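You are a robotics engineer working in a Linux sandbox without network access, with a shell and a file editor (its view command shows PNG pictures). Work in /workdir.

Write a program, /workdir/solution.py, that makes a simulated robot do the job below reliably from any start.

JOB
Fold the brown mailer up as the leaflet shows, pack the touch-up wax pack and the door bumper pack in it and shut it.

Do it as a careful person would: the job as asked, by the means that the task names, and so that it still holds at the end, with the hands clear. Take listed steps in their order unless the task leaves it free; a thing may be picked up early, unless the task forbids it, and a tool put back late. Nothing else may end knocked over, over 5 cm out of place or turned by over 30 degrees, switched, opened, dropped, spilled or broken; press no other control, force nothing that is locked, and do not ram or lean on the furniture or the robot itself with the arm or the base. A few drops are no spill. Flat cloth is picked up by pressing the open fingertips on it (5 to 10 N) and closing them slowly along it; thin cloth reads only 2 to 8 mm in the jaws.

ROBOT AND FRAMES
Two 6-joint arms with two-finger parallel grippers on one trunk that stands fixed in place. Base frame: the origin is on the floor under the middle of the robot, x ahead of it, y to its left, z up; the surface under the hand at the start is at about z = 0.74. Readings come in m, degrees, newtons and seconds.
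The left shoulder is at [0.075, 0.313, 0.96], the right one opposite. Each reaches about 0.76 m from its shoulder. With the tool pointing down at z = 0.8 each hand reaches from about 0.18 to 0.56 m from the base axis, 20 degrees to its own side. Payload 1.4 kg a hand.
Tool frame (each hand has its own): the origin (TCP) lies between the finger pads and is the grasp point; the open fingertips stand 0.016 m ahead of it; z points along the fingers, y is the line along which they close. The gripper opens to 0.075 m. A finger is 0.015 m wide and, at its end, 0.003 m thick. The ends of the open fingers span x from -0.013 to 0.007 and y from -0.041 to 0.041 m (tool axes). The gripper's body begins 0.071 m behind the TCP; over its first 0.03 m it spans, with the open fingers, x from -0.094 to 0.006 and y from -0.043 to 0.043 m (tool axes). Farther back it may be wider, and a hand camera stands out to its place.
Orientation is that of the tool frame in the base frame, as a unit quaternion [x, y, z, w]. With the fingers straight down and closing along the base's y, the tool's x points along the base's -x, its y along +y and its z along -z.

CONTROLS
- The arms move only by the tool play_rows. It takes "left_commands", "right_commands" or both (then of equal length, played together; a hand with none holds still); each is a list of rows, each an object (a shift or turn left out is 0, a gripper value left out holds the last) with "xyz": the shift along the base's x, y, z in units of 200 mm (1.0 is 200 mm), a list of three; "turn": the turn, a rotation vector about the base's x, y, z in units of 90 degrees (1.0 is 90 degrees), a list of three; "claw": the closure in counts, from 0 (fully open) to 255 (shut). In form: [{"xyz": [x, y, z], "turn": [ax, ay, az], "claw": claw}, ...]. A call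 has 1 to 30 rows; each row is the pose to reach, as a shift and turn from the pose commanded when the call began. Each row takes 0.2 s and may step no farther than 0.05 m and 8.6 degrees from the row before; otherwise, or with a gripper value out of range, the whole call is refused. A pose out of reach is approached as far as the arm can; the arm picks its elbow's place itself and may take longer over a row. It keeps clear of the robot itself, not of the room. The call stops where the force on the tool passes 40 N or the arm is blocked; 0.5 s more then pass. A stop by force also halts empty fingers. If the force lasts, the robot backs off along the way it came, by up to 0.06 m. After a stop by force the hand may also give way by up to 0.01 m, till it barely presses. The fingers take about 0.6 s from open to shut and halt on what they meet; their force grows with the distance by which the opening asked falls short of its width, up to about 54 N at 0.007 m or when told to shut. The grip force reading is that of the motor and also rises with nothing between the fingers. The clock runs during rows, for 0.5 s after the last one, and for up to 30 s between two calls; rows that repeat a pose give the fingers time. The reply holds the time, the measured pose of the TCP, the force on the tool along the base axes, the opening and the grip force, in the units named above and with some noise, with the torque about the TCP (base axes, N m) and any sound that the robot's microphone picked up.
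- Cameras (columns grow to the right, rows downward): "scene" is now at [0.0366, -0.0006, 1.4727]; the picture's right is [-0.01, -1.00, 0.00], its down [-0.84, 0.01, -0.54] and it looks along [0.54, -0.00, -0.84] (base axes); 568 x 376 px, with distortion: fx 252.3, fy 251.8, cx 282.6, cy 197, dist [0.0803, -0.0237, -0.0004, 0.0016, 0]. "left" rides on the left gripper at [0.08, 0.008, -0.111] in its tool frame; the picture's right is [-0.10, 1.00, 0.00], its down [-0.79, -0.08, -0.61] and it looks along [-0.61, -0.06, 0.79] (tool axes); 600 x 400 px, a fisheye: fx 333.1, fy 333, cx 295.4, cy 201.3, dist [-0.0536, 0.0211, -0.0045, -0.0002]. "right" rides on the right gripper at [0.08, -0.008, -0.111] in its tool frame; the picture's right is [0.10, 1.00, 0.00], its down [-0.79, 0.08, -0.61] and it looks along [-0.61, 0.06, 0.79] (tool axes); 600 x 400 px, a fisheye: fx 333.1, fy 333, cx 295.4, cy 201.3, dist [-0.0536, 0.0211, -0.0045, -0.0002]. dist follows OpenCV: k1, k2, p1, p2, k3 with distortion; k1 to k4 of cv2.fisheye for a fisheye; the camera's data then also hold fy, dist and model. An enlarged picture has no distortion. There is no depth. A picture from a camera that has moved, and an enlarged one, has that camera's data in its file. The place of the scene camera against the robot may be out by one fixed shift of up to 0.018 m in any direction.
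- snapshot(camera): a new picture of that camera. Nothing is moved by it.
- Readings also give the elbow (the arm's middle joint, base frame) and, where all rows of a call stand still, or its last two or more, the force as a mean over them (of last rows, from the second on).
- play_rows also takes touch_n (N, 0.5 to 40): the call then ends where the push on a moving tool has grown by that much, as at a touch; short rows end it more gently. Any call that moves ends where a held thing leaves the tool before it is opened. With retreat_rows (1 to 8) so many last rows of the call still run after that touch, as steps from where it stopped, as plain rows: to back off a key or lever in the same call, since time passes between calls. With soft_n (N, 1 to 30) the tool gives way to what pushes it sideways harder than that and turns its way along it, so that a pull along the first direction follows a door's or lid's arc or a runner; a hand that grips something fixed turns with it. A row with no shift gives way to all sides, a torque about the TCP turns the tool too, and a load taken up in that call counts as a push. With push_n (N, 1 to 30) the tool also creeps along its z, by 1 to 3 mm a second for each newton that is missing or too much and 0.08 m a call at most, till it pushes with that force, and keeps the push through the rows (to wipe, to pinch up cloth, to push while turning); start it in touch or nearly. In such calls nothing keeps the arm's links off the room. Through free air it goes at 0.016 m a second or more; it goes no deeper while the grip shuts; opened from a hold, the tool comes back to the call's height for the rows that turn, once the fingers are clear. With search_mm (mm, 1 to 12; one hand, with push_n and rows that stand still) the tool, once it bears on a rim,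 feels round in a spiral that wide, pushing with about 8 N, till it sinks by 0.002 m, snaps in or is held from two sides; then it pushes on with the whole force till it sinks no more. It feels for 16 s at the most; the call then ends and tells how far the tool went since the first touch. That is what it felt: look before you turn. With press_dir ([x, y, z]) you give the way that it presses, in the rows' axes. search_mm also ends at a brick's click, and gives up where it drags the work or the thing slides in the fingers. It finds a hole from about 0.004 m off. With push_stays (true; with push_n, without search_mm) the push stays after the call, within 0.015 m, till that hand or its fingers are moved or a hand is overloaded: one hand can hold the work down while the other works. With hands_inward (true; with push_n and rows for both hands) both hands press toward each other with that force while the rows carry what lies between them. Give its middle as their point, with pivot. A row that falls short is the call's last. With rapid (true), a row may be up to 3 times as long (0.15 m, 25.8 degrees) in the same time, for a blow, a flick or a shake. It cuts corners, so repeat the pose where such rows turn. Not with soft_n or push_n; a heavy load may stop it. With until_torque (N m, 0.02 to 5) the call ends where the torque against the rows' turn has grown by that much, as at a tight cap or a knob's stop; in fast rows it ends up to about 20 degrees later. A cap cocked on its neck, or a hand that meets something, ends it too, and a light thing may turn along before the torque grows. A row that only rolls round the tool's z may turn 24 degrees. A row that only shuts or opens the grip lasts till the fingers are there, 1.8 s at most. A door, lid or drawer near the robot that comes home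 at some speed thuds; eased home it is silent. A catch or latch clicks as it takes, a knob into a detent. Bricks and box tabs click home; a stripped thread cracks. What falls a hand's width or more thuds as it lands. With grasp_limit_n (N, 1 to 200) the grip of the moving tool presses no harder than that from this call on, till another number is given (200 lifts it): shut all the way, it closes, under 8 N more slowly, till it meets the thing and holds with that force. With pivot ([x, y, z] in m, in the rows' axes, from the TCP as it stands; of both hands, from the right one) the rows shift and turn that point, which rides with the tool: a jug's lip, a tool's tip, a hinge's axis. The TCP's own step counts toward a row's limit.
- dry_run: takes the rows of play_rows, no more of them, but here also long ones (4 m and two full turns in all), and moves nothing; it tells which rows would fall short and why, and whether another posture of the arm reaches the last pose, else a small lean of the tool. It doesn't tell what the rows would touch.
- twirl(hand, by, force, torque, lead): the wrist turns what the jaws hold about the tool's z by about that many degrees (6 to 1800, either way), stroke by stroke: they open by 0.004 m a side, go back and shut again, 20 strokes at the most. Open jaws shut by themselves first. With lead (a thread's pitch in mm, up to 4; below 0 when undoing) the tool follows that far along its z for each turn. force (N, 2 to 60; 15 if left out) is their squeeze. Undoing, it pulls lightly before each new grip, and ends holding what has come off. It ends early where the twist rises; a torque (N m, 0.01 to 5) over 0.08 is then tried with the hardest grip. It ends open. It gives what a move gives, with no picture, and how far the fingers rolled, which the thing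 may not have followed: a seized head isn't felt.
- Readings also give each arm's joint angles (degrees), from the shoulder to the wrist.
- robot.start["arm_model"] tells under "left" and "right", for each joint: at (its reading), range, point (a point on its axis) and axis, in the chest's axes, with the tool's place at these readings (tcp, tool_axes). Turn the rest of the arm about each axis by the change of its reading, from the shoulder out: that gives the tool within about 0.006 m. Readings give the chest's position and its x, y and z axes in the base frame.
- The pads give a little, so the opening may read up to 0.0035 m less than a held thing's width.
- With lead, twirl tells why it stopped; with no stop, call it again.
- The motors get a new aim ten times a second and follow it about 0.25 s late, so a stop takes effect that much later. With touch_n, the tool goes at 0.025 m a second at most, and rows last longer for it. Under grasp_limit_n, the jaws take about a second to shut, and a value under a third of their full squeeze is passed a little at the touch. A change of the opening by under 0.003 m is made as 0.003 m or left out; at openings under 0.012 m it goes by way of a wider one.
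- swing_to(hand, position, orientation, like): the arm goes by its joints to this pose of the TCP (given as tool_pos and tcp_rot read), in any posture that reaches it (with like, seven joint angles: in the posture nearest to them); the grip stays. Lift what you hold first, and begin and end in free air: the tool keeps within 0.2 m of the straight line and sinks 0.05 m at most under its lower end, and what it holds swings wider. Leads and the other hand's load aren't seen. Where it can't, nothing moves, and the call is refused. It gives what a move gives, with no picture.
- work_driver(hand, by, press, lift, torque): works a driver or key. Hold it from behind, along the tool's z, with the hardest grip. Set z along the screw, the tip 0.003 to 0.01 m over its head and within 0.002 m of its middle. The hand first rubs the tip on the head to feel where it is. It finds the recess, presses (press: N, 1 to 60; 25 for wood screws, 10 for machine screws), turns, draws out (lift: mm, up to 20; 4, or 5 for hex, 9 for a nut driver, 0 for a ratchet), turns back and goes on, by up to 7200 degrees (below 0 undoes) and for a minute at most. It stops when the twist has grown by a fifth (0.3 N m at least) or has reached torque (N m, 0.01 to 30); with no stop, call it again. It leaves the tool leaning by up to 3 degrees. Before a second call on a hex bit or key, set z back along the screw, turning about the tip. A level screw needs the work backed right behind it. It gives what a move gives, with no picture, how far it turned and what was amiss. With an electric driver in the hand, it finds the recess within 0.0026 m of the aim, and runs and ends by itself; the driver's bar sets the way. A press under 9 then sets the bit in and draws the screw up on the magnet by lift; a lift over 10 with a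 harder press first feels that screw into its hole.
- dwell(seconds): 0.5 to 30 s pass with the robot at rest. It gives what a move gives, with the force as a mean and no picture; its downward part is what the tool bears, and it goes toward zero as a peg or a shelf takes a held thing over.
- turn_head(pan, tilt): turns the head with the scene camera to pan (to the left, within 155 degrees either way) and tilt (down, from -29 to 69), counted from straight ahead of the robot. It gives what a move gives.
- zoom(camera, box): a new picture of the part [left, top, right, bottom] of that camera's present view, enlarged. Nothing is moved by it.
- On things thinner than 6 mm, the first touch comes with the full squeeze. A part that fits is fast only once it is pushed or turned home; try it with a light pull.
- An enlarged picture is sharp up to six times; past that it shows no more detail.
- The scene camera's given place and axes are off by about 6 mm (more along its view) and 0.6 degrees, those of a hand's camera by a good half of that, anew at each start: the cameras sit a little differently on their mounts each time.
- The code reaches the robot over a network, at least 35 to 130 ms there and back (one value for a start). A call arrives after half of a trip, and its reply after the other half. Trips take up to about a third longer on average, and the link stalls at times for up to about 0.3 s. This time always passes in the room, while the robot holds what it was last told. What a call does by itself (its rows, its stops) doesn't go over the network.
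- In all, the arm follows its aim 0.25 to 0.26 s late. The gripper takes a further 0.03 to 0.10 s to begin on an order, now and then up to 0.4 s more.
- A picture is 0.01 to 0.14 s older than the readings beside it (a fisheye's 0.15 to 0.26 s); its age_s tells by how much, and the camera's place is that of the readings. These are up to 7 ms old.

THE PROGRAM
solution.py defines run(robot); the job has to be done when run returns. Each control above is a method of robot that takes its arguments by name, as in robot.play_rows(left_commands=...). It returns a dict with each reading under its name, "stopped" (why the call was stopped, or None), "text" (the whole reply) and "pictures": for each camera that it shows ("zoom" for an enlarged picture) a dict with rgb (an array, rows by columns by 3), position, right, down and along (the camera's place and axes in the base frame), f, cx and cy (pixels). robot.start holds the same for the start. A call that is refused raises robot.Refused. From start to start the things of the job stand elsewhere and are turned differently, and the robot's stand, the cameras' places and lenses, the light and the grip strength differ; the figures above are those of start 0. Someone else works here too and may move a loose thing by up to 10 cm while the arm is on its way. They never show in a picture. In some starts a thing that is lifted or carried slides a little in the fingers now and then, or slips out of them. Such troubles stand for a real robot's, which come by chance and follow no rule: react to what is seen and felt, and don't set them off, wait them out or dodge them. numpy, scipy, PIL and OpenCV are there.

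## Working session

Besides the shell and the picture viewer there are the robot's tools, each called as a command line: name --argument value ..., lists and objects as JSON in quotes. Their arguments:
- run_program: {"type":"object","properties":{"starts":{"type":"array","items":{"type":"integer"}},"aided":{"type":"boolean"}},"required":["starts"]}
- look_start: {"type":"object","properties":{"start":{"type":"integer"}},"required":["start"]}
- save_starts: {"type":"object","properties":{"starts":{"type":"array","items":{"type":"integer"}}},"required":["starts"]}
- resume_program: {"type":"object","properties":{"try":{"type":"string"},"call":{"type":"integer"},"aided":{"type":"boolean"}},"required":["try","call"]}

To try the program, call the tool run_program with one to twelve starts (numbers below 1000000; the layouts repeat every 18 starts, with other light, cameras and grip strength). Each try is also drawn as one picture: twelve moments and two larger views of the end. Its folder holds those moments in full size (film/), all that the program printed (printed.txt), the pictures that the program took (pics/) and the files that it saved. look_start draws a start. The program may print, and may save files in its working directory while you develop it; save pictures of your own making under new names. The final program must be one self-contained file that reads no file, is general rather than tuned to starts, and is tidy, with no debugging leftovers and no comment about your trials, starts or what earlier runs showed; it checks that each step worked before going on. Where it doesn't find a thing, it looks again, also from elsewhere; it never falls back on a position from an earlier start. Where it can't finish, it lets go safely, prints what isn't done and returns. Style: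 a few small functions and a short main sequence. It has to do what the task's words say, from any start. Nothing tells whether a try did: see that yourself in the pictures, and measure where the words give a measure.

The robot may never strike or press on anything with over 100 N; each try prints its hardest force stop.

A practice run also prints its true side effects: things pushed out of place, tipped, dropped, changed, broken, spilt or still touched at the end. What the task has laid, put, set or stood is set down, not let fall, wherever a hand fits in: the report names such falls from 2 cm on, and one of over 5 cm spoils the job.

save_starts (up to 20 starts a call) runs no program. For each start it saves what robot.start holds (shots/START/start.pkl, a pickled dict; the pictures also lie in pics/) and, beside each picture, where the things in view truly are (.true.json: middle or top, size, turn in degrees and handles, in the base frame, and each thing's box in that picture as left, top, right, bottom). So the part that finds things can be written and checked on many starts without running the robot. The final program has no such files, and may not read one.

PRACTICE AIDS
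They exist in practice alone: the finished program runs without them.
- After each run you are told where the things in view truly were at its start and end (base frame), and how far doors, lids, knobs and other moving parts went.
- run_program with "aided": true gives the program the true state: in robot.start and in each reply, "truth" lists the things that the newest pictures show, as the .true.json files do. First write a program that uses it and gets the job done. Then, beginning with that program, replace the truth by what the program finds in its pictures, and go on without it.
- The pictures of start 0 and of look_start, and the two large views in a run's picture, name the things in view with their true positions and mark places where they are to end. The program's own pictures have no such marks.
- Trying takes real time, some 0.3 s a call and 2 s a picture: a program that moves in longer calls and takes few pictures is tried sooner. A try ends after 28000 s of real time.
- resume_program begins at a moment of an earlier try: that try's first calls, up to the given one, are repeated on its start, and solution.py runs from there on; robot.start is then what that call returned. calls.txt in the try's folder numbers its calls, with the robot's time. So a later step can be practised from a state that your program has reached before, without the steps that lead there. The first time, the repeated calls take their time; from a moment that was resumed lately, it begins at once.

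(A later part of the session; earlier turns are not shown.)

```bash
cd /workdir; cat src/h_shut.py; cat x.py; cat xc.py; cat src/dev.py
```

```text
# ---------------------------------------------------------------- shutting the box

def carry_box(rig, **target):
    """Pinches the right wall and slides the box to the target x, y and yaw."""
    start, route = rig.shape, []
    enter(rig, rig.right, wall_grip(rig, rig.right, 30, jaws=35))
    rig.move({rig.right: [wall_grip(rig, rig.right, 30)] * 6}, grasp_limit_n=30)
    for part in np.linspace(0, 1, 5):
        rig.shape = {**start, **{name: start[name] + part * (target[name] - start[name]) for name in target}}
        route.append(wall_grip(rig, rig.right, 30))
    rig.move({rig.right: route}, 8)
    let_go(rig, rig.right)


def hold_flap(rig, arm, name, reach, along, lean):
    """Pinches the tuck flap or a flat wing, which holds the lid, and presses the box down by it."""
    angle = rig.shape.get(name, 0)
    axes = spin(0, -angle * (name == "tuck flap"), 0) @ posture(arm, lean, 0, 0, 90)
    grip = rig.goal(on_flap(rig, name, angle, reach, along), axes)
    enter(rig, arm, grip._replace(jaws=45)); show(rig, arm, 'entered')
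    rig.move({arm: [grip] * 6}, grasp_limit_n=30)
    rig.move({arm: [grip._replace(force=-6 * UP)]}, 8); show(rig, arm, 'held')


def fold_flap(rig, arm, route, force, most):
    enter(rig, arm, route[0]._replace(force=0 * UP), 60)
    overbend(rig, arm, route[1:], force, most)
    draw_back(rig, arm)
    let_go(rig, rig.other(arm))


def fold_tuck(rig):
    """Overbends the tuck flap between the open fingers, while the other hand clamps lid and wing."""
    hold_flap(rig, rig.left, "left lid wing", -14, 165, 63)
    route = [push_goal(rig, "tuck flap", angle, 36, 20, CARD / 2, spin(0, -0.62 * angle, 0) @ posture(rig.right, 45, roll=90), 1, 30)
             for angle in np.linspace(rig.shape.get("tuck flap", 0) - 18, 108, 10)]
    fold_flap(rig, rig.right, route, 1.5, 10)


def fold_wing(rig, arm):
    wing = f"{arm.side} lid wing"
    hold_flap(rig, rig.other(arm), "tuck flap", 26, -arm.sign * 30, 45)
    route = [push_goal(rig, wing, angle, 42, 172, 4, posture(arm, 65, 0, 22, 130), 1)
             for angle in np.linspace(rig.shape.get(wing, 0) - 20, 146, 9)]
    fold_flap(rig, arm, route, 0.5, 4.5)


def shut_lid(rig, arm):
    """Takes the corner of lid and tuck flap between the fingers, and steers the flap in behind the front wall."""
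    def astride(lid, tuck, pitch, press, jaws=None):
        rig.shape["lid"] = lid
        front, backward = on_flap(rig, "tuck flap", tuck, 36, 0, CARD / 2), np.array([cos(pitch), 0, sin(pitch)])
        on_lid, within = (on_flap(rig, "lid", lid, 60, 0, depth) for depth in (CARD / 2, CARD / 2 - 1))
        width = (on_lid - front) @ (within - on_lid) / (backward @ (within - on_lid))
        return pad_goal(rig, front, pitched(pitch), backward, -press * UP, jaws or width)

    def pressing(lid, pitch, press):
        return pad_goal(rig, on_flap(rig, "lid", lid, 66, 0, CARD / 2), pitched(pitch), (-1, 0, 0), -press * UP, 72)

    def pitched(pitch):
        return spin(0, -pitch, 0) @ posture(arm, 45 - pitch, 0, 0, 90)
    first = astride(0, rig.shape["tuck flap"], 0, 0, 60)
    enter(rig, arm, first._replace(tip=first.tip + 10 * UP), 50)
    rig.move({arm: [first]}, 8, grasp_limit_n=200)
    for stage in (0, 85, 0, 4, 52), (3, 102, 0, 6, 44), (20, 108, 0, 4), (36, 110, 8, 3), (48, 112, 15, 2.5), (58, 112, 19, 2.5), (67, 105, 20, 2.5):
        go(rig, arm, str(stage[:2]), astride(*stage), pace=5, at=(0, 0, 80), half=190)
    for stage in (68, 18, 2.5), (78, 15, 3), (90, 12, 6):
        go(rig, arm, str(stage[:2]), pressing(*stage), pace=5, at=(0, 0, 80), half=190)
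    rig.call("dwell", seconds=8)
    let_go(rig, arm)
def experiment(rig):
    rig.shape['back wall']=89
    step(rig,'tuck',fold_tuck)
    if rig.shape.get('tuck flap',0)<1: rig.shape['tuck flap']=0.6*PICS[-1][3]['tuck flap']-2
    if rig.shape['tuck flap']<50: return
    step(rig,'lwing',fold_wing,rig.left)
    step(rig,'rwing',fold_wing,rig.right)
    step(rig,'shut',shut_lid,rig.right)
def start(rig):
    t=time.process_time(); support,trust,fit,shots,mounts=calibrate(rig)
    log('support',support,'trust',np.sort(trust)[:6],'scene',fit.values,fit.support.mean(),'cpu',time.process_time()-t,n=2)
    peek(rig,'cal',(60,0,0),300); log('shape',list(rig.shape.values())); rig.anchor=(true_shape(rig),dict(rig.shape))
    pickle.dump([(a.side,q,v.picture) for a,q,v in shots],open('shots.pkl','wb')); save(rig,'cal')
def go(rig,arm,tag,*goals,pace=6,at=None,half=110):
    rig.move({arm:list(goals)},pace); show(rig,arm,tag)
    if at is not None: peek(rig,tag,at,half)
def hpeek(rig,arm,tag='',box=(150,130,450,330)):
    rig.call('zoom',camera=arm.side,box=list(box)); tlog(rig,tag)
def tsurvey(rig,tag):
    """truth-based survey; keeps the picture and the truth for offline work"""
    park(rig); T={}
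    for at in (70,0,130),(-30,110,30),(-30,-110,30):
        c=rig.goal(np.array(at,float),DOWN).tip; scene_view(rig,[c+(0,110,0),c-(0,110,0)],0); T.update(rig.truth)
    v=scene_view(rig,[on_table(rig.shape,p) for p in ((-125,235,0),(-125,-235,0),(100,0,235))]); rig.truth={**T,**rig.truth}
    before=dict(rig.shape); s=true_shape(rig); follow(rig); rig.shape.update({k:s[k] for k in SHORT if k in s}); tlog(rig,tag)
    pickle.dump(dict(tag=tag,picture=v.picture,camera=tuple(v.camera),before=before,shape=dict(rig.shape),truth=rig.truth),open('sv_%03d_%s.pkl'%(rig.n,tag),'wb')); save(rig,tag)
def step(rig,tag,f,*a,**k):
    f(rig,*a,**k); tsurvey(rig,tag)


# ================================================================ DEV
import pickle, base64, traceback, time
SHORT={'front wall':'F','back wall':'B','left front ear':'lfe','right front ear':'rfe','left back ear':'lbe','right back ear':'rbe','left outer wall':'lo','left wall top':'lt','left inner wall':'li','right outer wall':'ro','right wall top':'rt','right inner wall':'ri','lid':'L','left lid wing':'lw','right lid wing':'rw','tuck flap':'T'}
FINE=()
LOG=open('log.txt','w'); REC=[]; PICS=[]
def fmt(x,n=0):
    if isinstance(x,(np.ndarray,list,tuple)): return ' '.join(fmt(v,n) for v in x)
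    if isinstance(x,(float,np.floating)): return '%.*f'%(n,x)
    return str(x)
def log(*a,n=1): print(*[fmt(x,n) for x in a],file=LOG,flush=True)
_call=Rig.call
def call(rig,name,**k):
    r=_call(rig,name,**k); rig.n=getattr(rig,'n',0)+1
    extra=[l for l in r['text'].split('\n') if l.strip() and not l.startswith(('left_','right_','time','chest','head','taken')) and 'joints allow' not in l and 'its own' not in l]
    if r['stopped'] or extra: log(rig.n,name,r['stopped'],str(extra)[-260:])
    if r.get('truth') and r.get('pictures'): rig.truth={t['name']:t for t in r['truth']}
    if name in('play_rows','dwell'):
        rig.last={k:v for k,v in r.items() if k not in('text','truth','pictures')}
        REC.append(dict(n=rig.n,r=rig.last,arms={a.side:dict(q=a.joints,aim=a.aim,drift=a.drift,fr=a.friction,cmd=tuple(a.command)[:2],goal=tuple(a.goal)) for a in rig.arms if a.side+'_commands' in k}))
    return r
Rig.call=call
def true_shape(rig):
    T=getattr(rig,'truth',{}); m=T.get('brown mailer'); s={k:T['brown mailer '+k]['now'] for k in SHORT if 'brown mailer '+k in T}
    if m: s.update(x=m['centre'][0]*1e3,y=m['centre'][1]*1e3,yaw=(m['yaw']+270)%360-180,tilt=m['tilt'],z=m['centre'][2]*1e3)
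    def slope(*names):
        for n in names:
            t=T.get('brown mailer '+n)
            if t and m:
                a=np.array(t['axis'])*(1 if n.startswith('left') else -1)*(-1 if 'front' in n else 1); u=spin(0,0,s['yaw'])@(-1 if 'front' in n else 1,0,0)
                return float(np.degrees(np.arctan2(a[2],a@u)))
    for k,names in ('back wall',('left back ear','right back ear')),('front wall',('left front ear','right front ear')):
        if k not in s and slope(*names) is not None: s[k]=slope(*names)
    w=slope('left lid wing','right lid wing')
    if 'lid' not in s and w is not None and 'back wall' in s: s['lid']=(w-s['back wall']+90)%360-90
    return s
def tlog(rig,tag=''):
    s=true_shape(rig)
    log(rig.n,tag,'TRUE',[s.get(k,'?') for k in('x','y','yaw')],'tilt %s z %s'%(s['tilt'],s['z']) if s.get('tilt') or s.get('z',0)>742.5 else '',' '.join(('%s=%.1f' if v in FINE else '%s=%.0f')%(v,s[k]) for k,v in SHORT.items() if abs(s.get(k,0))>=1),n=0)
def peek(rig,tag='',at=(0,0,30),half=130):
    c=rig.goal(np.array(at,float),DOWN).tip
    v=scene_view(rig,[c+(0,half,0),c-(0,half,0)],0); tlog(rig,tag); PICS.append((rig.n,tag,dict(rig.shape),true_shape(rig),tuple(v.camera))); return v
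def show(rig,arm,tag=''):
    Y=spin(0,0,rig.shape['yaw']); t,R=arm.true_pose()
    log(rig.n,tag,arm.side[0],'tip',fmt(rig.place_of(arm),1),'err',fmt((t-arm.goal.tip)@Y,1),'rot',fmt(turn_between(arm.goal.axes,R)@Y,1),'F',fmt(np.array(rig.last[arm.side+'_force'])@Y),'w',fmt(arm.width,1))
def follow(rig):
    """take the mailer's pose from the truth, as a change since calibration"""
    s=true_shape(rig); a,b=rig.anchor; d=b['yaw']-a['yaw']; p=spin(0,0,d)@[s['x']-a['x'],s['y']-a['y'],0]
    rig.shape.update(x=b['x']+p[0],y=b['y']+p[1],yaw=s['yaw']+d)
def save(rig,name):
    d={k:v for k,v in rig.__dict__.items() if k!='robot'}
    o=rig.overview; d['overview']=({k:v for k,v in o.picture.items() if k!='rgb'},o.colours.shape,tuple(o.camera))
    d['arms']=[{**a.__dict__,'mount':tuple(a.mount),'goal':tuple(a.goal),'command':tuple(a.command)} for a in rig.arms]; del d['left'],d['right']
    pickle.dump(d,open('ck_%s.pkl'%name,'wb')); log('CHECKPOINT',name,'call',rig.n)
def load(robot,blob):
    d=pickle.loads(base64.b64decode(blob)); rig=Rig.__new__(Rig); rig.clicks=0; rig.__dict__.update(d); rig.robot=robot; arms=[]
    for s in d['arms']:
        a=Arm.__new__(Arm); a.__dict__.update(s); a.goal=Goal(*s['goal']); a.command=Goal(*s['command']); a.mount=Camera(*s.get('mount',(0,0))); arms.append(a)
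    rig.arms=rig.left,rig.right=tuple(arms); p,sh,cam=d['overview']
    rig.overview=View({**p,'rgb':np.zeros(sh,np.uint8)}); rig.overview.camera=Camera(*cam); return rig
def run(robot):
    rig=load(robot,CHECKPOINT) if CHECKPOINT else Rig(robot)
    try: experiment(rig)
    except Exception: log(traceback.format_exc()[-700:])
    pickle.dump((REC,PICS),open('rec.pkl','wb'))
```

```bash
cd /workdir; cat src/a_model.py src/b_sight.py
```

```text
"""Folds a flat mailer into a box, packs it and shuts it.

Lengths are in mm, angles in degrees and forces in N. The mailer's own frame has its origin on the table under
the middle of the box floor, u toward the lid, v to the left and h upward.
"""
import re
from collections import namedtuple

import cv2
import numpy as np
from scipy.ndimage import gaussian_filter1d
from scipy.spatial.transform import Rotation

TABLE = 740.0
CARD = 2.8
SIDES = {"left": 1, "right": -1}
UP = np.array([0, 0, 1.0])


class Trouble(Exception):
    """A step could not be done."""


def unit(vectors):
    vectors = np.asarray(vectors, float)
    return vectors / (np.linalg.norm(vectors, axis=-1, keepdims=True) + 1e-12)


def spin(*vector):
    """The rotation matrix of a rotation vector."""
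    return cv2.Rodrigues(np.radians(np.array(vector, float)))[0]


def turn_between(before, after):
    return Rotation.from_matrix(after @ before.T).as_rotvec(degrees=True)


def sin(angle):
    return np.sin(np.radians(angle))


def cos(angle):
    return np.cos(np.radians(angle))


# ---------------------------------------------------------------- the mailer's shape

Panel = namedtuple("Panel", "parent hinge outward outline")
Marks = namedtuple("Marks", "points halves normals kinds")
EDGE, CREASE, SLOT, HIDDEN = range(4)


def blank_panels():
    """The panels of the flat blank, each creased onto its parent."""
    def strip(near, far, half):
        return [(near, -half), (far, -half), (far, half), (near, half)]

    def panel(parent, hinge, outward, outline):
        return Panel(parent, np.array([*hinge, 0.0]), np.array([*outward, 0.0]), np.array(outline, float))

    tuck = [(228.6, 77.3), (263.2, 77.3), (274.2, 74.4), (282.3, 66.3), (285.2, 55.3)]
    ear = np.array([(59.7, 90.2), (59.7, 138.3), (63.7, 142.3), (101.3, 142.3), (115.8, 117.8), (117.3, 90.2)])
    wing = [(122, 82.3), (123.3, 90.8), (129, 102.6), (144.9, 119.5), (167.5, 135.7), (203.5, 135.7), (222, 82.3)]
    panels = {
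        "floor": panel(None, (0, 0), (1, 0), strip(-56.6, 56.6, 93.2)),
        "front wall": panel("floor", (-56.6, 0), (-1, 0), strip(-119, -56.6, 90.2)),
        "back wall": panel("floor", (56.6, 0), (1, 0), strip(56.6, 119.3, 90.2)),
        "lid": panel("back wall", (119.3, 0), (1, 0), strip(119.3, 228.6, 82.3)),
        "tuck flap": panel("lid", (228.6, 0), (1, 0), tuck + [(u, -v) for u, v in tuck[::-1]]),
    }
    for side, sign in SIDES.items():
        for name, parent, outline in (
                ("front ear", "front wall", ear * (-1, 1)),
                ("back ear", "back wall", ear),
                ("lid wing", "lid", wing),
                ("outer wall", "floor", [(-57.8, 93.2), (-57.8, 156.4), (57.8, 156.4), (57.8, 93.2)]),
                ("wall top", f"{side} outer wall", [(-53.8, 156.4), (-53.5, 163.2), (53.5, 163.2), (53.8, 156.4)]),
                ("inner wall", f"{side} wall top", [(-53.5, 163.2), (-50.8, 223.8), (50.8, 223.8), (53.5, 163.2)])):
            outline = np.array(outline) * (1, sign)
            panels[f"{side} {name}"] = panel(parent, (0, outline[0, 1]), (0, sign), outline)
    return panels


PANELS = blank_panels()


def crease_at(name, point):
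    """The panel whose crease runs through this point of a panel's outline, if any."""
    for other, (parent, hinge, outward, outline) in PANELS.items():
        if parent and name in (other, parent) and abs((point - hinge[:2]) @ outward[:2]) < 0.1:
            ends = outline[abs((outline - hinge[:2]) @ outward[:2]) < 0.1] @ outward[[1, 0]]
            if ends.min() <= point @ outward[[1, 0]] <= ends.max():
                return other
    return None


def blank_marks():
    """Short straight pieces of the cut edges, creases and slots, and the panel that each lies on."""
    lines = [("floor", np.array((18, 86.7)) * (u, v), np.array((41, 86.7)) * (u, v), SLOT)
             for u in (1, -1) for v in (1, -1)]
    for name, panel in PANELS.items():
        lines += [(name, a, b, EDGE) for a, b in zip(panel.outline, np.roll(panel.outline, -1, 0))]
    rows = []
    for name, a, b, kind in lines:
        length = np.linalg.norm(b - a)
        count = int(np.ceil(length / 20))
        normal = unit(b - a)[::-1] * (1, -1)
        normal *= np.sign(normal @ (a - PANELS[name].outline.mean(0)))
        for point in a + np.outer(np.arange(count) + 0.5, b - a) / count:
            crease = crease_at(name, point)
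            tab = abs(point[1]) > 223 and 12 < abs(point[0]) < 38
            notch = point[0] < -118 and abs(point[1]) < 14
            if crease in (None, name) and not tab and not notch and length > 4:
                rows.append((name, [*point, 0], [*(b - a) / count / 2, 0], [*normal, 0], CREASE if crease else kind))
    owners, *columns = map(np.array, zip(*rows))
    return owners, Marks(*columns)


OWNERS, MARKS = blank_marks()


def panel_frames(shape):
    """Axes and origin of each panel for a shape: the mailer's x, y and yaw and the angles of its creases."""
    frames = {"floor": (spin(0, 0, shape["yaw"]), np.array([shape["x"], shape["y"], TABLE + CARD / 2]))}
    for name, (parent, hinge, outward, _) in PANELS.items():
        if parent:
            axes, origin = frames[parent]
            folded = axes @ spin(*np.array([outward[1], -outward[0], 0]) * shape.get(name, 0))
            frames[name] = folded, origin + (axes - folded) @ hinge
    return frames


def hidden_points(frames, points, eye):
    """Which of the points lie behind a panel, seen from the eye."""
    hidden = np.zeros(len(points), bool)
    for name, (axes, origin) in frames.items():
        local, seer, corners = (points - origin) @ axes, (eye - origin) @ axes, PANELS[name].outline
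        crossing = local + (seer - local) * local[:, 2:] / (local[:, 2:] - seer[2])
        sides, rays = np.roll(corners, -1, 0) - corners, crossing[:, None, :2] - corners
        turns = sides[:, 0] * rays[..., 1] - sides[:, 1] * rays[..., 0]
        hidden |= (local[:, 2] * np.sign(seer[2]) < -CARD) & ((turns > 0).all(1) | (turns < 0).all(1))
    return hidden


def placed_marks(shape, eye):
    """The marks in the base frame, on the face of the card that is turned to the eye."""
    frames = panel_frames(shape)
    axes, origins = map(np.array, zip(*(frames[name] for name in OWNERS)))
    points, halves, normals = (np.einsum("nij,nj->ni", axes, column) for column in MARKS[:3])
    facing = np.sign(((eye - origins - points) * axes[:, :, 2]).sum(1))
    points = points + origins + axes[:, :, 2] * facing[:, None] * CARD / 2
    folded = np.array([shape.get(name, 0) > 25 for name in OWNERS]) & (MARKS.kinds == CREASE)
    kinds = np.where(folded | hidden_points(frames, points, eye), HIDDEN, MARKS.kinds)
    return Marks(points, halves, normals, kinds)


# ---------------------------------------------------------------- pictures

Camera = namedtuple("Camera", "origin axes")


def shifted(camera, change, pivot):
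    """The camera shifted by change[:3] and turned by change[3:] about the pivot."""
    turn = spin(*change[3:])
    return Camera(pivot + turn @ (camera.origin - pivot) + change[:3], turn @ camera.axes)


class View:
    """A picture with its lens and the camera's place."""

    def __init__(self, picture):
        self.picture = picture
        self.camera = Camera(np.array(picture["position"]) * 1e3,
                             np.array([picture["right"], picture["down"], picture["along"]]).T)
        self.colours = cv2.GaussianBlur(np.log(picture["rgb"].astype(np.float32) + 8), (0, 0), 0.7)
        self.masks = None

    def project(self, points, camera=None):
        camera, lens = camera or self.camera, self.picture
        x, y, z = np.moveaxis((points - camera.origin) @ camera.axes, -1, 0)
        k = lens.get("dist", np.zeros(5))
        if lens.get("model") == "fisheye":
            radius = np.hypot(x, y) + 1e-9
            angle = np.minimum(np.arctan2(radius, z), 1.4)
            gain = angle * np.polyval([k[3], k[2], k[1], k[0], 1], angle ** 2) / radius
            x, y = x * gain, y * gain
        else:
            x, y = x / z, y / z
            square = x * x + y * y
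            gain = np.polyval([k[4], k[1], k[0], 1], square) + 2 * (k[2] * y + k[3] * x)
            x, y = x * gain + k[3] * square, y * gain + k[2] * square
        return np.stack([lens["f"] * x + lens["cx"], lens.get("fy", lens["f"]) * y + lens["cy"]], -1)

    def sample(self, pixels, image=None):
        image = self.colours if image is None else image
        grid = pixels.reshape(-1, pixels.shape[-2], 2).astype(np.float32)
        values = cv2.remap(image, grid, None, cv2.INTER_LINEAR, borderMode=cv2.BORDER_REPLICATE)
        return values.reshape(pixels.shape[:-1] + image.shape[2:])

    def shows(self, pixels, margin=3):
        return ((pixels > margin) & (pixels < np.array(self.colours.shape[1::-1]) - 1 - margin)).all(-1)

    def mask_strangers(self, card_pixels):
        """Marks what is not brown: near something dark and grey (an arm), and grey at all."""
        soft = cv2.blur(self.colours, (3, 3))
        warmth, light = soft[..., 0] - soft[..., 2], soft[..., 1]
        card_warmth, card_light = self.sample(card_pixels[None], np.dstack([warmth, light]))[0].T
        brown = np.percentile(card_warmth, 70)
        grey = cv2.morphologyEx(np.uint8(warmth < 0.45 * brown), cv2.MORPH_OPEN, np.ones((9, 9)))
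        dark = cv2.dilate(grey & (light < np.median(card_light[card_warmth >= brown])), np.ones((7, 7)))
        self.masks = np.dstack([dark, grey]).astype(np.float32)


def cross_sections(view, marks, camera, reach):
    """For each mark: its pixel, its normal there, px per mm along that, and a strip of pixels across it."""
    points, halves, normals, _ = marks
    middle, start, end, beside = view.project(np.array([points, points - halves, points + halves, points + normals]), camera)
    along = 0.42 * (end - start)
    across = unit(along)[:, ::-1] * (1, -1)
    scale = (across * (beside - middle)).sum(1)
    across *= np.where(scale < 0, -1, 1)[:, None]
    strips = (middle[:, None, None] + along[:, None, None] * np.linspace(-1, 1, 10)[:, None, None]
              + across[:, None, None] * np.arange(-reach, reach + 1)[:, None])
    return middle, across, abs(scale), strips


def card_evidence(view, marks, camera, reach):
    """How clearly each mark of the card shows at each offset across it."""
    middle, across, scale, strips = cross_sections(view, marks, camera, reach + 10)
    if view.masks is None:
        view.mask_strangers(middle[view.shows(middle)])
    colours = view.sample(strips).mean(1)
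    dark, grey = np.moveaxis(view.sample(strips, view.masks).mean(1), -1, 0)
    slope = gaussian_filter1d(colours, 0.8, axis=1, order=1)
    strength = np.hypot(slope.mean(-1), 1.5 * (slope[..., 0] - slope[..., 2])) / 0.04 * np.roll(grey < 0.3, 4, 1)
    slot = marks.kinds == SLOT
    width = np.clip(np.where(slot, 2.4, 1.7) * scale, 1, 5)
    for size in 1, 1.4, 2, 2.8, 4, 5.6:
        lines = (marks.kinds != EDGE) & (abs(np.log(width / size)) <= 0.18)
        valley = gaussian_filter1d(colours[lines].mean(-1), size, axis=1, order=2, truncate=5) * size ** 2
        strength[lines] = np.maximum(valley, 0) / np.where(slot[lines], 0.3, 0.025)[:, None] * (grey[lines] < 0.9)
    length = np.linalg.norm(strips[:, 0, 0] - strips[:, -1, 0], axis=1)
    weight = np.minimum(1, length / 12) * np.minimum(1, scale / 0.4) * np.array([0.6, 1, 3, 0])[marks.kinds]
    evidence = strength ** 2 / (1 + strength ** 2) * weight[:, None] * view.shows(strips).all(1) * (dark < 0.05)
    return middle, across, evidence[:, 10:-10]


def finger_evidence(view, marks, camera, reach):
    """How clearly the picture brightens outward across each mark of a finger's outline."""
    middle, across, _, strips = cross_sections(view, marks, camera, reach)
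    slope = gaussian_filter1d(np.exp(view.sample(strips)[..., 0]).mean(1), 0.8, axis=1, order=1).clip(0) / 10
    return middle, across, slope / np.sqrt(1 + slope ** 2)


def nearest_peaks(evidence, tolerance):
    """The offset and weight of each row's best peak, favouring those within the tolerance of the middle."""
    reach = evidence.shape[1] // 2
    before, here, after = evidence[:, :-2], evidence[:, 1:-1], evidence[:, 2:]
    offsets = np.arange(1 - reach, reach)
    weights = here * (here >= before) * (here > after) * np.exp(-0.5 * (offsets / tolerance) ** 2)
    exact = offsets + np.clip((after - before) / (2 * (2 * here - before - after) + 1e-6), -0.5, 0.5)
    best = np.arange(len(here)), weights.argmax(1)
    return exact[best], weights[best]


def sensitivity(view, model, values, middle, across):
    """How far each mark moves across itself for a unit of each of the model's values."""
    moved = [model(values + step) for step in np.eye(len(values)) * 0.01]
    return np.array([((view.project(marks.points, camera) - middle) * across).sum(1) for marks, camera in moved]).T / 0.01


def search(view, model, values, spread, reach, evidence_of=card_evidence):
    """Roughly the values, within the spread, with which model(values) = (marks, camera) meets the picture."""
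    middle, across, evidence = evidence_of(view, *model(values), reach)
    near = view.shows(middle, -40)
    slopes = sensitivity(view, model, values, middle, across)[near]
    evidence = (evidence - cv2.blur(evidence, (31, 1)))[near]
    random = np.random.default_rng(0)
    guesses = random.normal(size=(15000, len(values))) * spread
    for blur in 6, 5, 4, 3, 2.5, 2:
        offsets = np.clip(np.rint(guesses @ slopes.T).astype(int) + reach, 0, 2 * reach)
        scores = gaussian_filter1d(evidence, blur, axis=1)[np.arange(len(evidence)), offsets].sum(1)
        best = guesses[np.argsort(-scores)[:100]]
        guesses = np.vstack([best, np.repeat(best, 30, 0) + random.normal(size=(3000, len(values))) * spread * blur / 20])
    return values + best[0]


Fit = namedtuple("Fit", "values information support")


def refine(view, model, values, spread, evidence_of=card_evidence, tolerances=(5, 4, 3, 2, 2, 2)):
    """The exact values near the given ones, and how well each mark then shows."""
    prior, start = np.diag(1 / np.asarray(spread, float) ** 2), values
    for tolerance in tolerances:
        middle, across, evidence = evidence_of(view, *model(values), int(2.5 * tolerance) + 1)
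        offsets, weights = nearest_peaks(evidence, tolerance)
        slopes, step = sensitivity(view, model, values, middle, across), np.zeros(len(values))
        for _ in range(4):
            trust = weights / ((tolerance / 2) ** 2 + (offsets - slopes @ step) ** 2)
            information = slopes.T @ (slopes * trust[:, None]) + prior
            step = np.linalg.solve(information, slopes.T @ (trust * offsets) - prior @ (values - start))
        values = values + step
    return Fit(values, information, weights * np.exp(-offsets ** 2 / 2))
```

```bash
cd /workdir; cat src/c_arm.py src/d_calib.py
```

```text
# ---------------------------------------------------------------- arms

Goal = namedtuple("Goal", "tip axes force jaws", defaults=(np.zeros(3), None))
JOINTS = [0, 1, 3, 4, 5, 6]
TIP = 16.0
OPEN = 75.0
DOWN = spin(0, 180, 0)
STIFFNESS = np.radians([80, 80, 80, 10, 10, 10])
FRICTION = np.array([0.27, 0.65, 0.53, 0.42, 0.42, 0.38])
FLEX = np.array([0.12, 0.12, 0.15, 0.3, 0.5, 0.5])


class Arm:
    """An arm's joints: what they read, how far that is off, and what to command so that the fingertips arrive."""

    def __init__(self, side, start):
        model, chest = start["arm_model"][side], np.array(start["chest axes"]).T
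        self.side, self.sign = side, SIDES[side]
        self.home, self.limits = np.array(model["at"])[JOINTS], np.array(model["range"])[JOINTS]
        self.pivots = (np.array(model["point"])[JOINTS] @ chest.T + start["chest position"]) * 1e3
        self.shafts = unit(np.array(model["axis"])[JOINTS] @ chest.T)
        self.axes = Rotation.from_matrix(chest @ np.array(model["tool_axes"]).T).as_matrix()
        self.tip = (chest @ model["tcp"] + start["chest position"]) * 1e3 + TIP * self.axes[:, 2]
        self.offsets, self.friction, self.joints = np.zeros(6), FRICTION, self.home
        self.read(start)
        self.restart()

    def read(self, reply):
        self.read_axes = Rotation.from_quat(reply[f"{self.side}_tcp_rot"]).as_matrix()
        self.read_tip = np.array(reply[f"{self.side}_tool_pos"]) * 1e3 + TIP * self.read_axes[:, 2]
        self.joints = self.solve(self.read_tip, self.read_axes, np.array(reply[f"{self.side}_joint angles"])[JOINTS])
        self.width, self.squeeze = reply[f"{self.side}_grip_width"] * 1e3, reply[f"{self.side}_gripper_force"]

    def restart(self):
        """Takes the place where the arm stands as the one that it was sent to."""
        self.command, self.aim, self.drift = Goal(self.read_tip, self.read_axes), self.joints, np.zeros(6)
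        self.goal = Goal(*self.true_pose())

    def chain(self, joints):
        """Fingertip, tool axes, and each joint's pivot and shaft."""
        turn, shift, pivots, shafts = np.eye(3), np.zeros(3), [], []
        for pivot, shaft, angle in zip(self.pivots, self.shafts, joints - self.home):
            pivots.append(turn @ pivot + shift)
            shafts.append(turn @ shaft)
            turn = turn @ spin(*shaft * angle)
            shift = pivots[-1] - turn @ pivot
        return turn @ self.tip + shift, turn @ self.axes, np.array(pivots), np.array(shafts)

    def solve(self, tip, axes, joints):
        for _ in range(60):
            at, turned, pivots, shafts = self.chain(joints)
            miss = np.r_[tip - at, 4 * turn_between(turned, axes)]
            if np.linalg.norm(miss) < 0.02:
                break
            slopes = np.vstack([np.radians(np.cross(shafts, at - pivots)).T, 4 * shafts.T])
            step = np.linalg.solve(slopes.T @ slopes + 0.01 * np.eye(6), slopes.T @ miss)
            joints = joints + step * min(1, 15 / abs(step).max())
            joints[2] = max(joints[2], 28)
        return joints

    def reaches(self, tip, axes):
        """Whether the arm gets there with a bent elbow and no joint at its stop."""
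        joints = self.solve(tip, axes, self.home)
        inside = (joints > self.limits[:, 0] + 8) & (joints < self.limits[:, 1] - 8)
        return inside.all() and joints[2] > 48 and np.linalg.norm(self.chain(joints)[0] - tip) < 1

    def torques(self, joints, force):
        """The joint torques (N m) that carry the arm's weight, and those that push the fingertip with a force."""
        tip, axes, pivots, shafts = self.chain(joints)
        centres = [pivots[0], *(pivots[1:4] + pivots[2:5]) / 2, pivots[5], tip + axes @ (-30, 0, -116)]
        weights = np.array([0, 9.8, 9.8, 3.9, 3.9, 7.8])
        moments = [weights[k:] @ (centres[k:] - pivots[k]) for k in range(6)]
        return ((shafts * np.cross(moments, (0, 0, 1))).sum(1) / 1e3,
                (shafts * np.cross(tip - pivots, force)).sum(1) / 1e3)

    def bend(self, joints):
        """By how much the true joint angles exceed those that are read."""
        return self.offsets - FLEX * self.torques(joints, np.zeros(3))[0]

    def true_pose(self, joints=None):
        joints = self.joints if joints is None else joints
        return self.chain(joints + self.bend(joints))[:2]

    def lead(self, goal):
        """The pose to command for a goal: ahead of it by the joints' friction and by the give under the force."""
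        bend = self.bend(self.aim)
        aim = self.solve(goal.tip, goal.axes, self.aim + bend) - bend
        self.drift = np.clip(self.drift + (aim - self.aim) / 0.1, -1, 1)
        self.aim, self.goal = aim, goal
        ahead = aim + self.drift * self.friction + self.torques(aim, goal.force)[1] / STIFFNESS
        return Goal(*self.chain(ahead)[:2], jaws=goal.jaws)

    def rows(self, commands):
        """The rows of one call that leads through the commanded poses."""
        (tip, axes, *_), self.command = self.command, commands[-1]
        rows = []
        for command in commands:
            shift = command.tip - tip - TIP * (command.axes - axes)[:, 2]
            rows.append({"xyz": (shift / 200).tolist(), "turn": (turn_between(axes, command.axes) / 90).tolist()})
            if command.jaws is not None:
                rows[-1]["claw"] = int(round(255 * (1 - command.jaws / OPEN)))
        return rows


def between(start, end, count):
    """Evenly spaced goals after start, up to end."""
    turn = turn_between(start.axes, end.axes)
    opening = end.jaws if start.jaws is None else start.jaws
    return [Goal(start.tip + part * (end.tip - start.tip), spin(*part * turn) @ start.axes,
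                 start.force + part * (end.force - start.force),
                 None if end.jaws is None else opening + part * (end.jaws - opening))
            for part in np.arange(1, count + 1) / count]


def in_step(routes, pace, swing):
    """Goals along the arms' routes, as many for each, at most pace (mm) and swing (degrees) apart."""
    def rows_needed(start, end):
        way = np.linalg.norm(end.tip - start.tip) + 2 * np.linalg.norm(end.force - start.force)
        return int(np.ceil(max(1, way / pace, np.linalg.norm(turn_between(start.axes, end.axes)) / swing)))
    paths = {arm: [] for arm in routes}
    for leg in range(1, max(map(len, routes.values()))):
        ends = {arm: (route[min(leg, len(route)) - 1], route[min(leg, len(route) - 1)]) for arm, route in routes.items()}
        count = max(rows_needed(*pair) for pair in ends.values())
        for arm, pair in ends.items():
            paths[arm] += between(*pair, count)
    return paths


class Rig:
    """The robot, its two arms and what is known of the mailer."""

    def __init__(self, robot):
        self.robot = robot
        self.arms = self.left, self.right = Arm("left", robot.start), Arm("right", robot.start)
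        self.shape, self.clicks = {}, 0

    def call(self, name, **arguments):
        reply = getattr(self.robot, name)(**arguments)
        self.clicks += reply["text"].count("click")
        for arm in self.arms:
            if f"{arm.side}_tool_pos" in reply:
                arm.read(reply)
        return reply

    def move(self, routes, pace=30, **options):
        """Leads each arm through its goals; arms move together, goal by goal."""
        paths = in_step({arm: [arm.goal, *route] for arm, route in routes.items()}, pace, min(5.5, pace / 2))
        paths = {arm: [*map(arm.lead, path)] for arm, path in paths.items()}
        while any(paths.values()):
            paths = in_step({arm: [arm.command, *path] for arm, path in paths.items()}, 45, 8)
            reply = self.call("play_rows", **{f"{arm.side}_commands": arm.rows(path[:30]) for arm, path in paths.items()}, **options)
            stop = re.search(r"row (\d+).*left the tool", reply["stopped"] or "")
            if stop:
                for arm in routes:
                    arm.command = Goal(arm.read_tip, arm.read_axes)
            elif reply["stopped"] or "out of reach" in reply["text"]:
                for arm in routes:
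                    arm.restart()
                raise Trouble(f"a move was cut short ({reply['stopped'] or 'out of reach'})")
            paths = {arm: path[int(stop[1]) - 1 if stop else 30:] for arm, path in paths.items()}

    def goal(self, tip, axes, force=(0, 0, 0), jaws=0):
        """A goal given in the mailer's frame."""
        yaw = spin(0, 0, self.shape["yaw"])
        return Goal(yaw @ tip + (self.shape["x"], self.shape["y"], TABLE), yaw @ axes, yaw @ force, jaws)

    def other(self, arm):
        return self.right if arm is self.left else self.left

    def place_of(self, arm):
        """Where an arm's fingertips are in the mailer's frame."""
        tip = arm.true_pose()[0]
        return (tip - (self.shape["x"], self.shape["y"], TABLE)) @ spin(0, 0, self.shape["yaw"])


def posture(arm, lean=0, pitch=0, turn=0, roll=0):
    """Tool axes: the wrist pitched toward the robot, leaned out to its own side and then swung to the front.

    The gripper's bulky side faces away from the robot; a roll of 90 turns it toward the other arm.
    """
    return (spin(0, 0, arm.sign * turn) @ spin(-arm.sign * lean, 0, 0) @ spin(0, -pitch, 0) @ DOWN
            @ spin(0, 0, arm.sign * roll))


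# ---------------------------------------------------------------- finding the mailer, and the hands against it

TABLE_CORNER, TABLE_CELL = np.array([60.0, -640.0]), 2.0
FINGER = np.array([(6.5, 23.5, -52), (6.5, 12, -25), (6.5, 5.7, -8), (6.5, 3.8, 6), (6, 2.3, 15), (6, -0.25, 15),
                   (-5.3, -0.25, 15), (-12.4, -0.25, 8), (-26, -0.25, -11), (-38, -0.25, -31)])


def scene_view(rig, points, margin=25):
    """An enlarged picture around the points, with the scene camera's known error taken out."""
    pixels = rig.overview.project(np.array(points, float))
    middle, size = (pixels.max(0) + pixels.min(0)) / 2, np.ptp(pixels, axis=0) + margin
    whole = np.array(rig.overview.colours.shape[1::-1])
    size = whole * min(1, max(size / whole))
    corner = np.clip(middle - size / 2, 0, whole - size)
    view = View(rig.call("zoom", camera="scene", box=[*map(int, corner), *map(int, corner + size)])["pictures"]["zoom"])
    view.camera = rig.overview.camera
    return view


def top_view(view, height=0):
    """The picture laid out on a level over the table: rows along x, columns along y."""
    cells = np.moveaxis(np.mgrid[:380, :640], 0, -1) * TABLE_CELL + TABLE_CORNER
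    pixels = view.project(np.dstack([cells, np.full(cells.shape[:2], TABLE + height)]))
    return view.sample(pixels), view.shows(pixels)


def band_pass(image):
    return cv2.GaussianBlur(image, (0, 0), 1.2) - cv2.GaussianBlur(image, (0, 0), 5)


def blank_guesses(view):
    """Shapes at which a drawing of the blank, darker than the table and creased, matches the picture."""
    colours, shown = top_view(view)
    warmth = cv2.blur(colours[..., 0] - colours[..., 2], (3, 3))
    brown = cv2.erode(np.uint8(shown & (warmth > 0.55 * np.median(warmth[shown]))), np.ones((9, 9)))
    image = cv2.copyMakeBorder(np.tanh(band_pass(colours.mean(-1)) / 0.02) * brown, *[160] * 4, cv2.BORDER_CONSTANT)
    guesses = []
    for yaw in range(-180, 180, 3):
        drawing = np.zeros((321, 321), np.float32)
        for panel in PANELS.values():
            corners = np.int32(16 * (160 + panel.outline @ spin(0, 0, yaw)[1::-1, :2].T / TABLE_CELL))
            cv2.fillPoly(drawing, [corners], -1, shift=4)
            cv2.polylines(drawing, [corners], True, -2, shift=4)
        _, score, _, cell = cv2.minMaxLoc(cv2.matchTemplate(image, band_pass(drawing), cv2.TM_CCORR))
        guesses.append((score, *TABLE_CORNER + TABLE_CELL * np.array(cell[::-1]), yaw))
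    return [dict(x=x, y=y, yaw=yaw) for _, x, y, yaw in sorted(guesses, reverse=True)]


def shape_model(view, shape, names):
    def model(values):
        return placed_marks({**shape, **dict(zip(names, values))}, view.camera.origin), view.camera
    return model, np.array([shape.get(name, 0) for name in names], float)


def fit_pose(view, shape, spread=(6, 6, 2)):
    """The shape with its place on the table fitted to the picture, and the share of its marks that show."""
    names = "x", "y", "yaw"
    model, values = shape_model(view, shape, names)
    fit = refine(view, model, search(view, model, values, np.array(spread), 50), spread)
    return {**shape, **dict(zip(names, fit.values))}, fit.support.mean()


def finger_marks():
    """The outline of the open fingers as the hand's camera sees it, in tool axes from the fingertips."""
    rows = []
    for sign in 1, -1:
        outline = (FINGER + (0, OPEN / 2, -TIP)) * (1, sign, 1)
        for a, b in zip(outline, outline[1:]):
            rows += [(a + part * (b - a), (b - a) / 7, sign * unit(np.cross(a - (80, 0, -127), b - a)), EDGE)
                     for part in (0.2, 0.5, 0.8)]
    return Marks(*map(np.array, zip(*rows)))


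def find_mount(arm, views):
    """Where a hand's camera truly sits, in tool axes from the fingertips, by the fingers in its pictures."""
    mean = View({**views[-1].picture, "rgb": np.mean([view.picture["rgb"] for view in views], 0)})
    told = Camera((mean.camera.origin - arm.read_tip) @ arm.read_axes, arm.read_axes.T @ mean.camera.axes)
    marks, spread = finger_marks(), np.repeat([3.5, 0.35], 3)

    def model(change):
        return marks, shifted(told, change, told.origin)
    rough = search(mean, model, np.zeros(6), spread, 40, finger_evidence)
    return model(refine(mean, model, rough, spread, finger_evidence, (3, 2, 2, 1.5)).values)[1]


def sighting(rig, arm, joints, view, mount, wide):
    """What a hand's picture tells: its pose error, how sure that is, and how the unknowns would explain it."""
    tip, axes, pivots, shafts = arm.chain(joints + arm.bend(joints))
    camera = Camera(tip + axes @ mount.origin, axes @ mount.axes)
    marks = placed_marks(rig.shape, camera.origin)

    def model(change):
        return marks, shifted(camera, change, tip)
    change = np.zeros(6)
    for spread, reach in [((9, 3.2), 80), ((3, 1.2), 30)] if wide else []:
        change = search(view, model, change, np.repeat(spread, 3), reach)
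    fit = refine(view, model, change, np.repeat([8, 4], 3), tolerances=(4, 3, 2, 2))
    sureness = np.linalg.inv(2 * np.linalg.inv(fit.information) + np.diag(np.repeat([0.4, 0.08], 3) ** 2))
    slopes, first = np.zeros((6, 21)), 3 + 9 * rig.arms.index(arm)
    slopes[:2, :2] = -np.eye(2)
    slopes[:, 2] = [*np.radians([tip[1] - rig.shape["y"], rig.shape["x"] - tip[0]]), 0, 0, 0, -1]
    slopes[:, first:first + 6] = np.hstack([np.radians(np.cross(shafts, tip - pivots)), shafts]).T
    slopes[3:, first + 6:first + 9] = axes
    return fit.values, sureness, slopes


def fit_hands(rig, shots, mounts):
    """Fits the mailer's place, the joints' offsets and the cameras' tilts to the pictures; the share that agree."""
    prior = np.diag(1 / np.array([12, 12, 1] + 2 * [1, 2.5, 2.5, 2.5, 2, 2, 0.3, 0.3, 0.3]) ** 2)
    total = np.zeros(21)
    for wide in True, False, False:
        errors, sureness, slopes = map(np.array, zip(*(sighting(rig, *shot, mounts[shot[0]], wide) for shot in shots)))
        trust = np.ones(len(shots))
        for scale in 400, 200, 100, 50, 30, 30, 30:
            weighted = np.einsum("n,nij,nik->njk", trust, slopes, sureness)
            step = np.linalg.solve(prior + (weighted @ slopes).sum(0), np.einsum("njk,nk", weighted, errors) - prior @ total)
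            misses = errors - slopes @ step
            trust = 1 / (1 + (np.einsum("ni,nij,nj->n", misses, sureness, misses) / scale) ** 2)
        total += step
        rig.shape.update({name: rig.shape[name] + change for name, change in zip(("x", "y", "yaw"), step)})
        for arm, change in zip(rig.arms, step[3:].reshape(2, 9)):
            arm.offsets = arm.offsets + change[:6]
            mounts[arm] = shifted(mounts[arm], np.r_[0, 0, 0, change[6:]], np.zeros(3))
    return trust


def park(rig, *arms):
    rig.move({arm: [Goal(np.array([270, arm.sign * 420, 950.0]), DOWN)] for arm in arms or rig.arms})


def take_shots(rig, arm):
    """Pictures of the blank from the postures in which the hand will work."""
    shots = []
    for x, y, height, lean, pitch, turn in ((380, 150, 110, 10, 0, 0), (430, 170, 80, 45, 0, 0), (340, 200, 90, 40, 0, 20),
                                            (340, 90, 80, 20, 0, 30), (330, 20, 100, 0, 10, 30), (410, 0, 80, 25, 0, 0),
                                            (440, 80, 120, 45, 15, 10), (370, 110, 75, 0, 20, -10),
                                            (400, 130, 90, 0, 40, -90), (310, 50, 80, -15, 25, -90)):
        tip = np.array([x, arm.sign * y, TABLE + height])
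        rig.move({arm: [Goal(tip, posture(arm, lean, pitch, turn), jaws=OPEN)]})
        shots.append((arm, arm.joints, View(rig.call("snapshot", camera=arm.side)["pictures"][arm.side])))
    return shots, find_mount(arm, [view for _, _, view in shots])


def find_blank(rig):
    rig.overview = View(rig.call("snapshot", camera="scene")["pictures"]["scene"])
    guesses = blank_guesses(scene_view(rig, [(x, y, TABLE) for x in (150, 740) for y in (-330, 330)], 0))
    view = scene_view(rig, placed_marks(guesses[0], rig.overview.camera.origin).points)
    rig.shape, support = fit_pose(view, guesses[0])
    return view, support


def calibrate(rig):
    park(rig)
    rig.call("turn_head", pan=0, tilt=62)
    view, support = find_blank(rig)
    shots, mounts = [], {}
    for arm in rig.arms:
        more, mounts[arm] = take_shots(rig, arm)
        shots += more
        park(rig, arm)
    trust = fit_hands(rig, shots, mounts)
    marks, pivot = placed_marks(rig.shape, view.camera.origin), np.array([rig.shape["x"], rig.shape["y"], TABLE])

    def model(change):
        return marks, shifted(view.camera, change, pivot)
    spread = np.repeat([15, 0.8], 3)
    fit = refine(view, model, search(view, model, np.zeros(6), spread, 60), spread)
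    rig.overview.camera = model(fit.values)[1]
    for arm in rig.arms:
        arm.goal, arm.mount = Goal(*arm.true_pose(arm.aim)), mounts[arm]
    return support, trust, fit, shots, mounts
```

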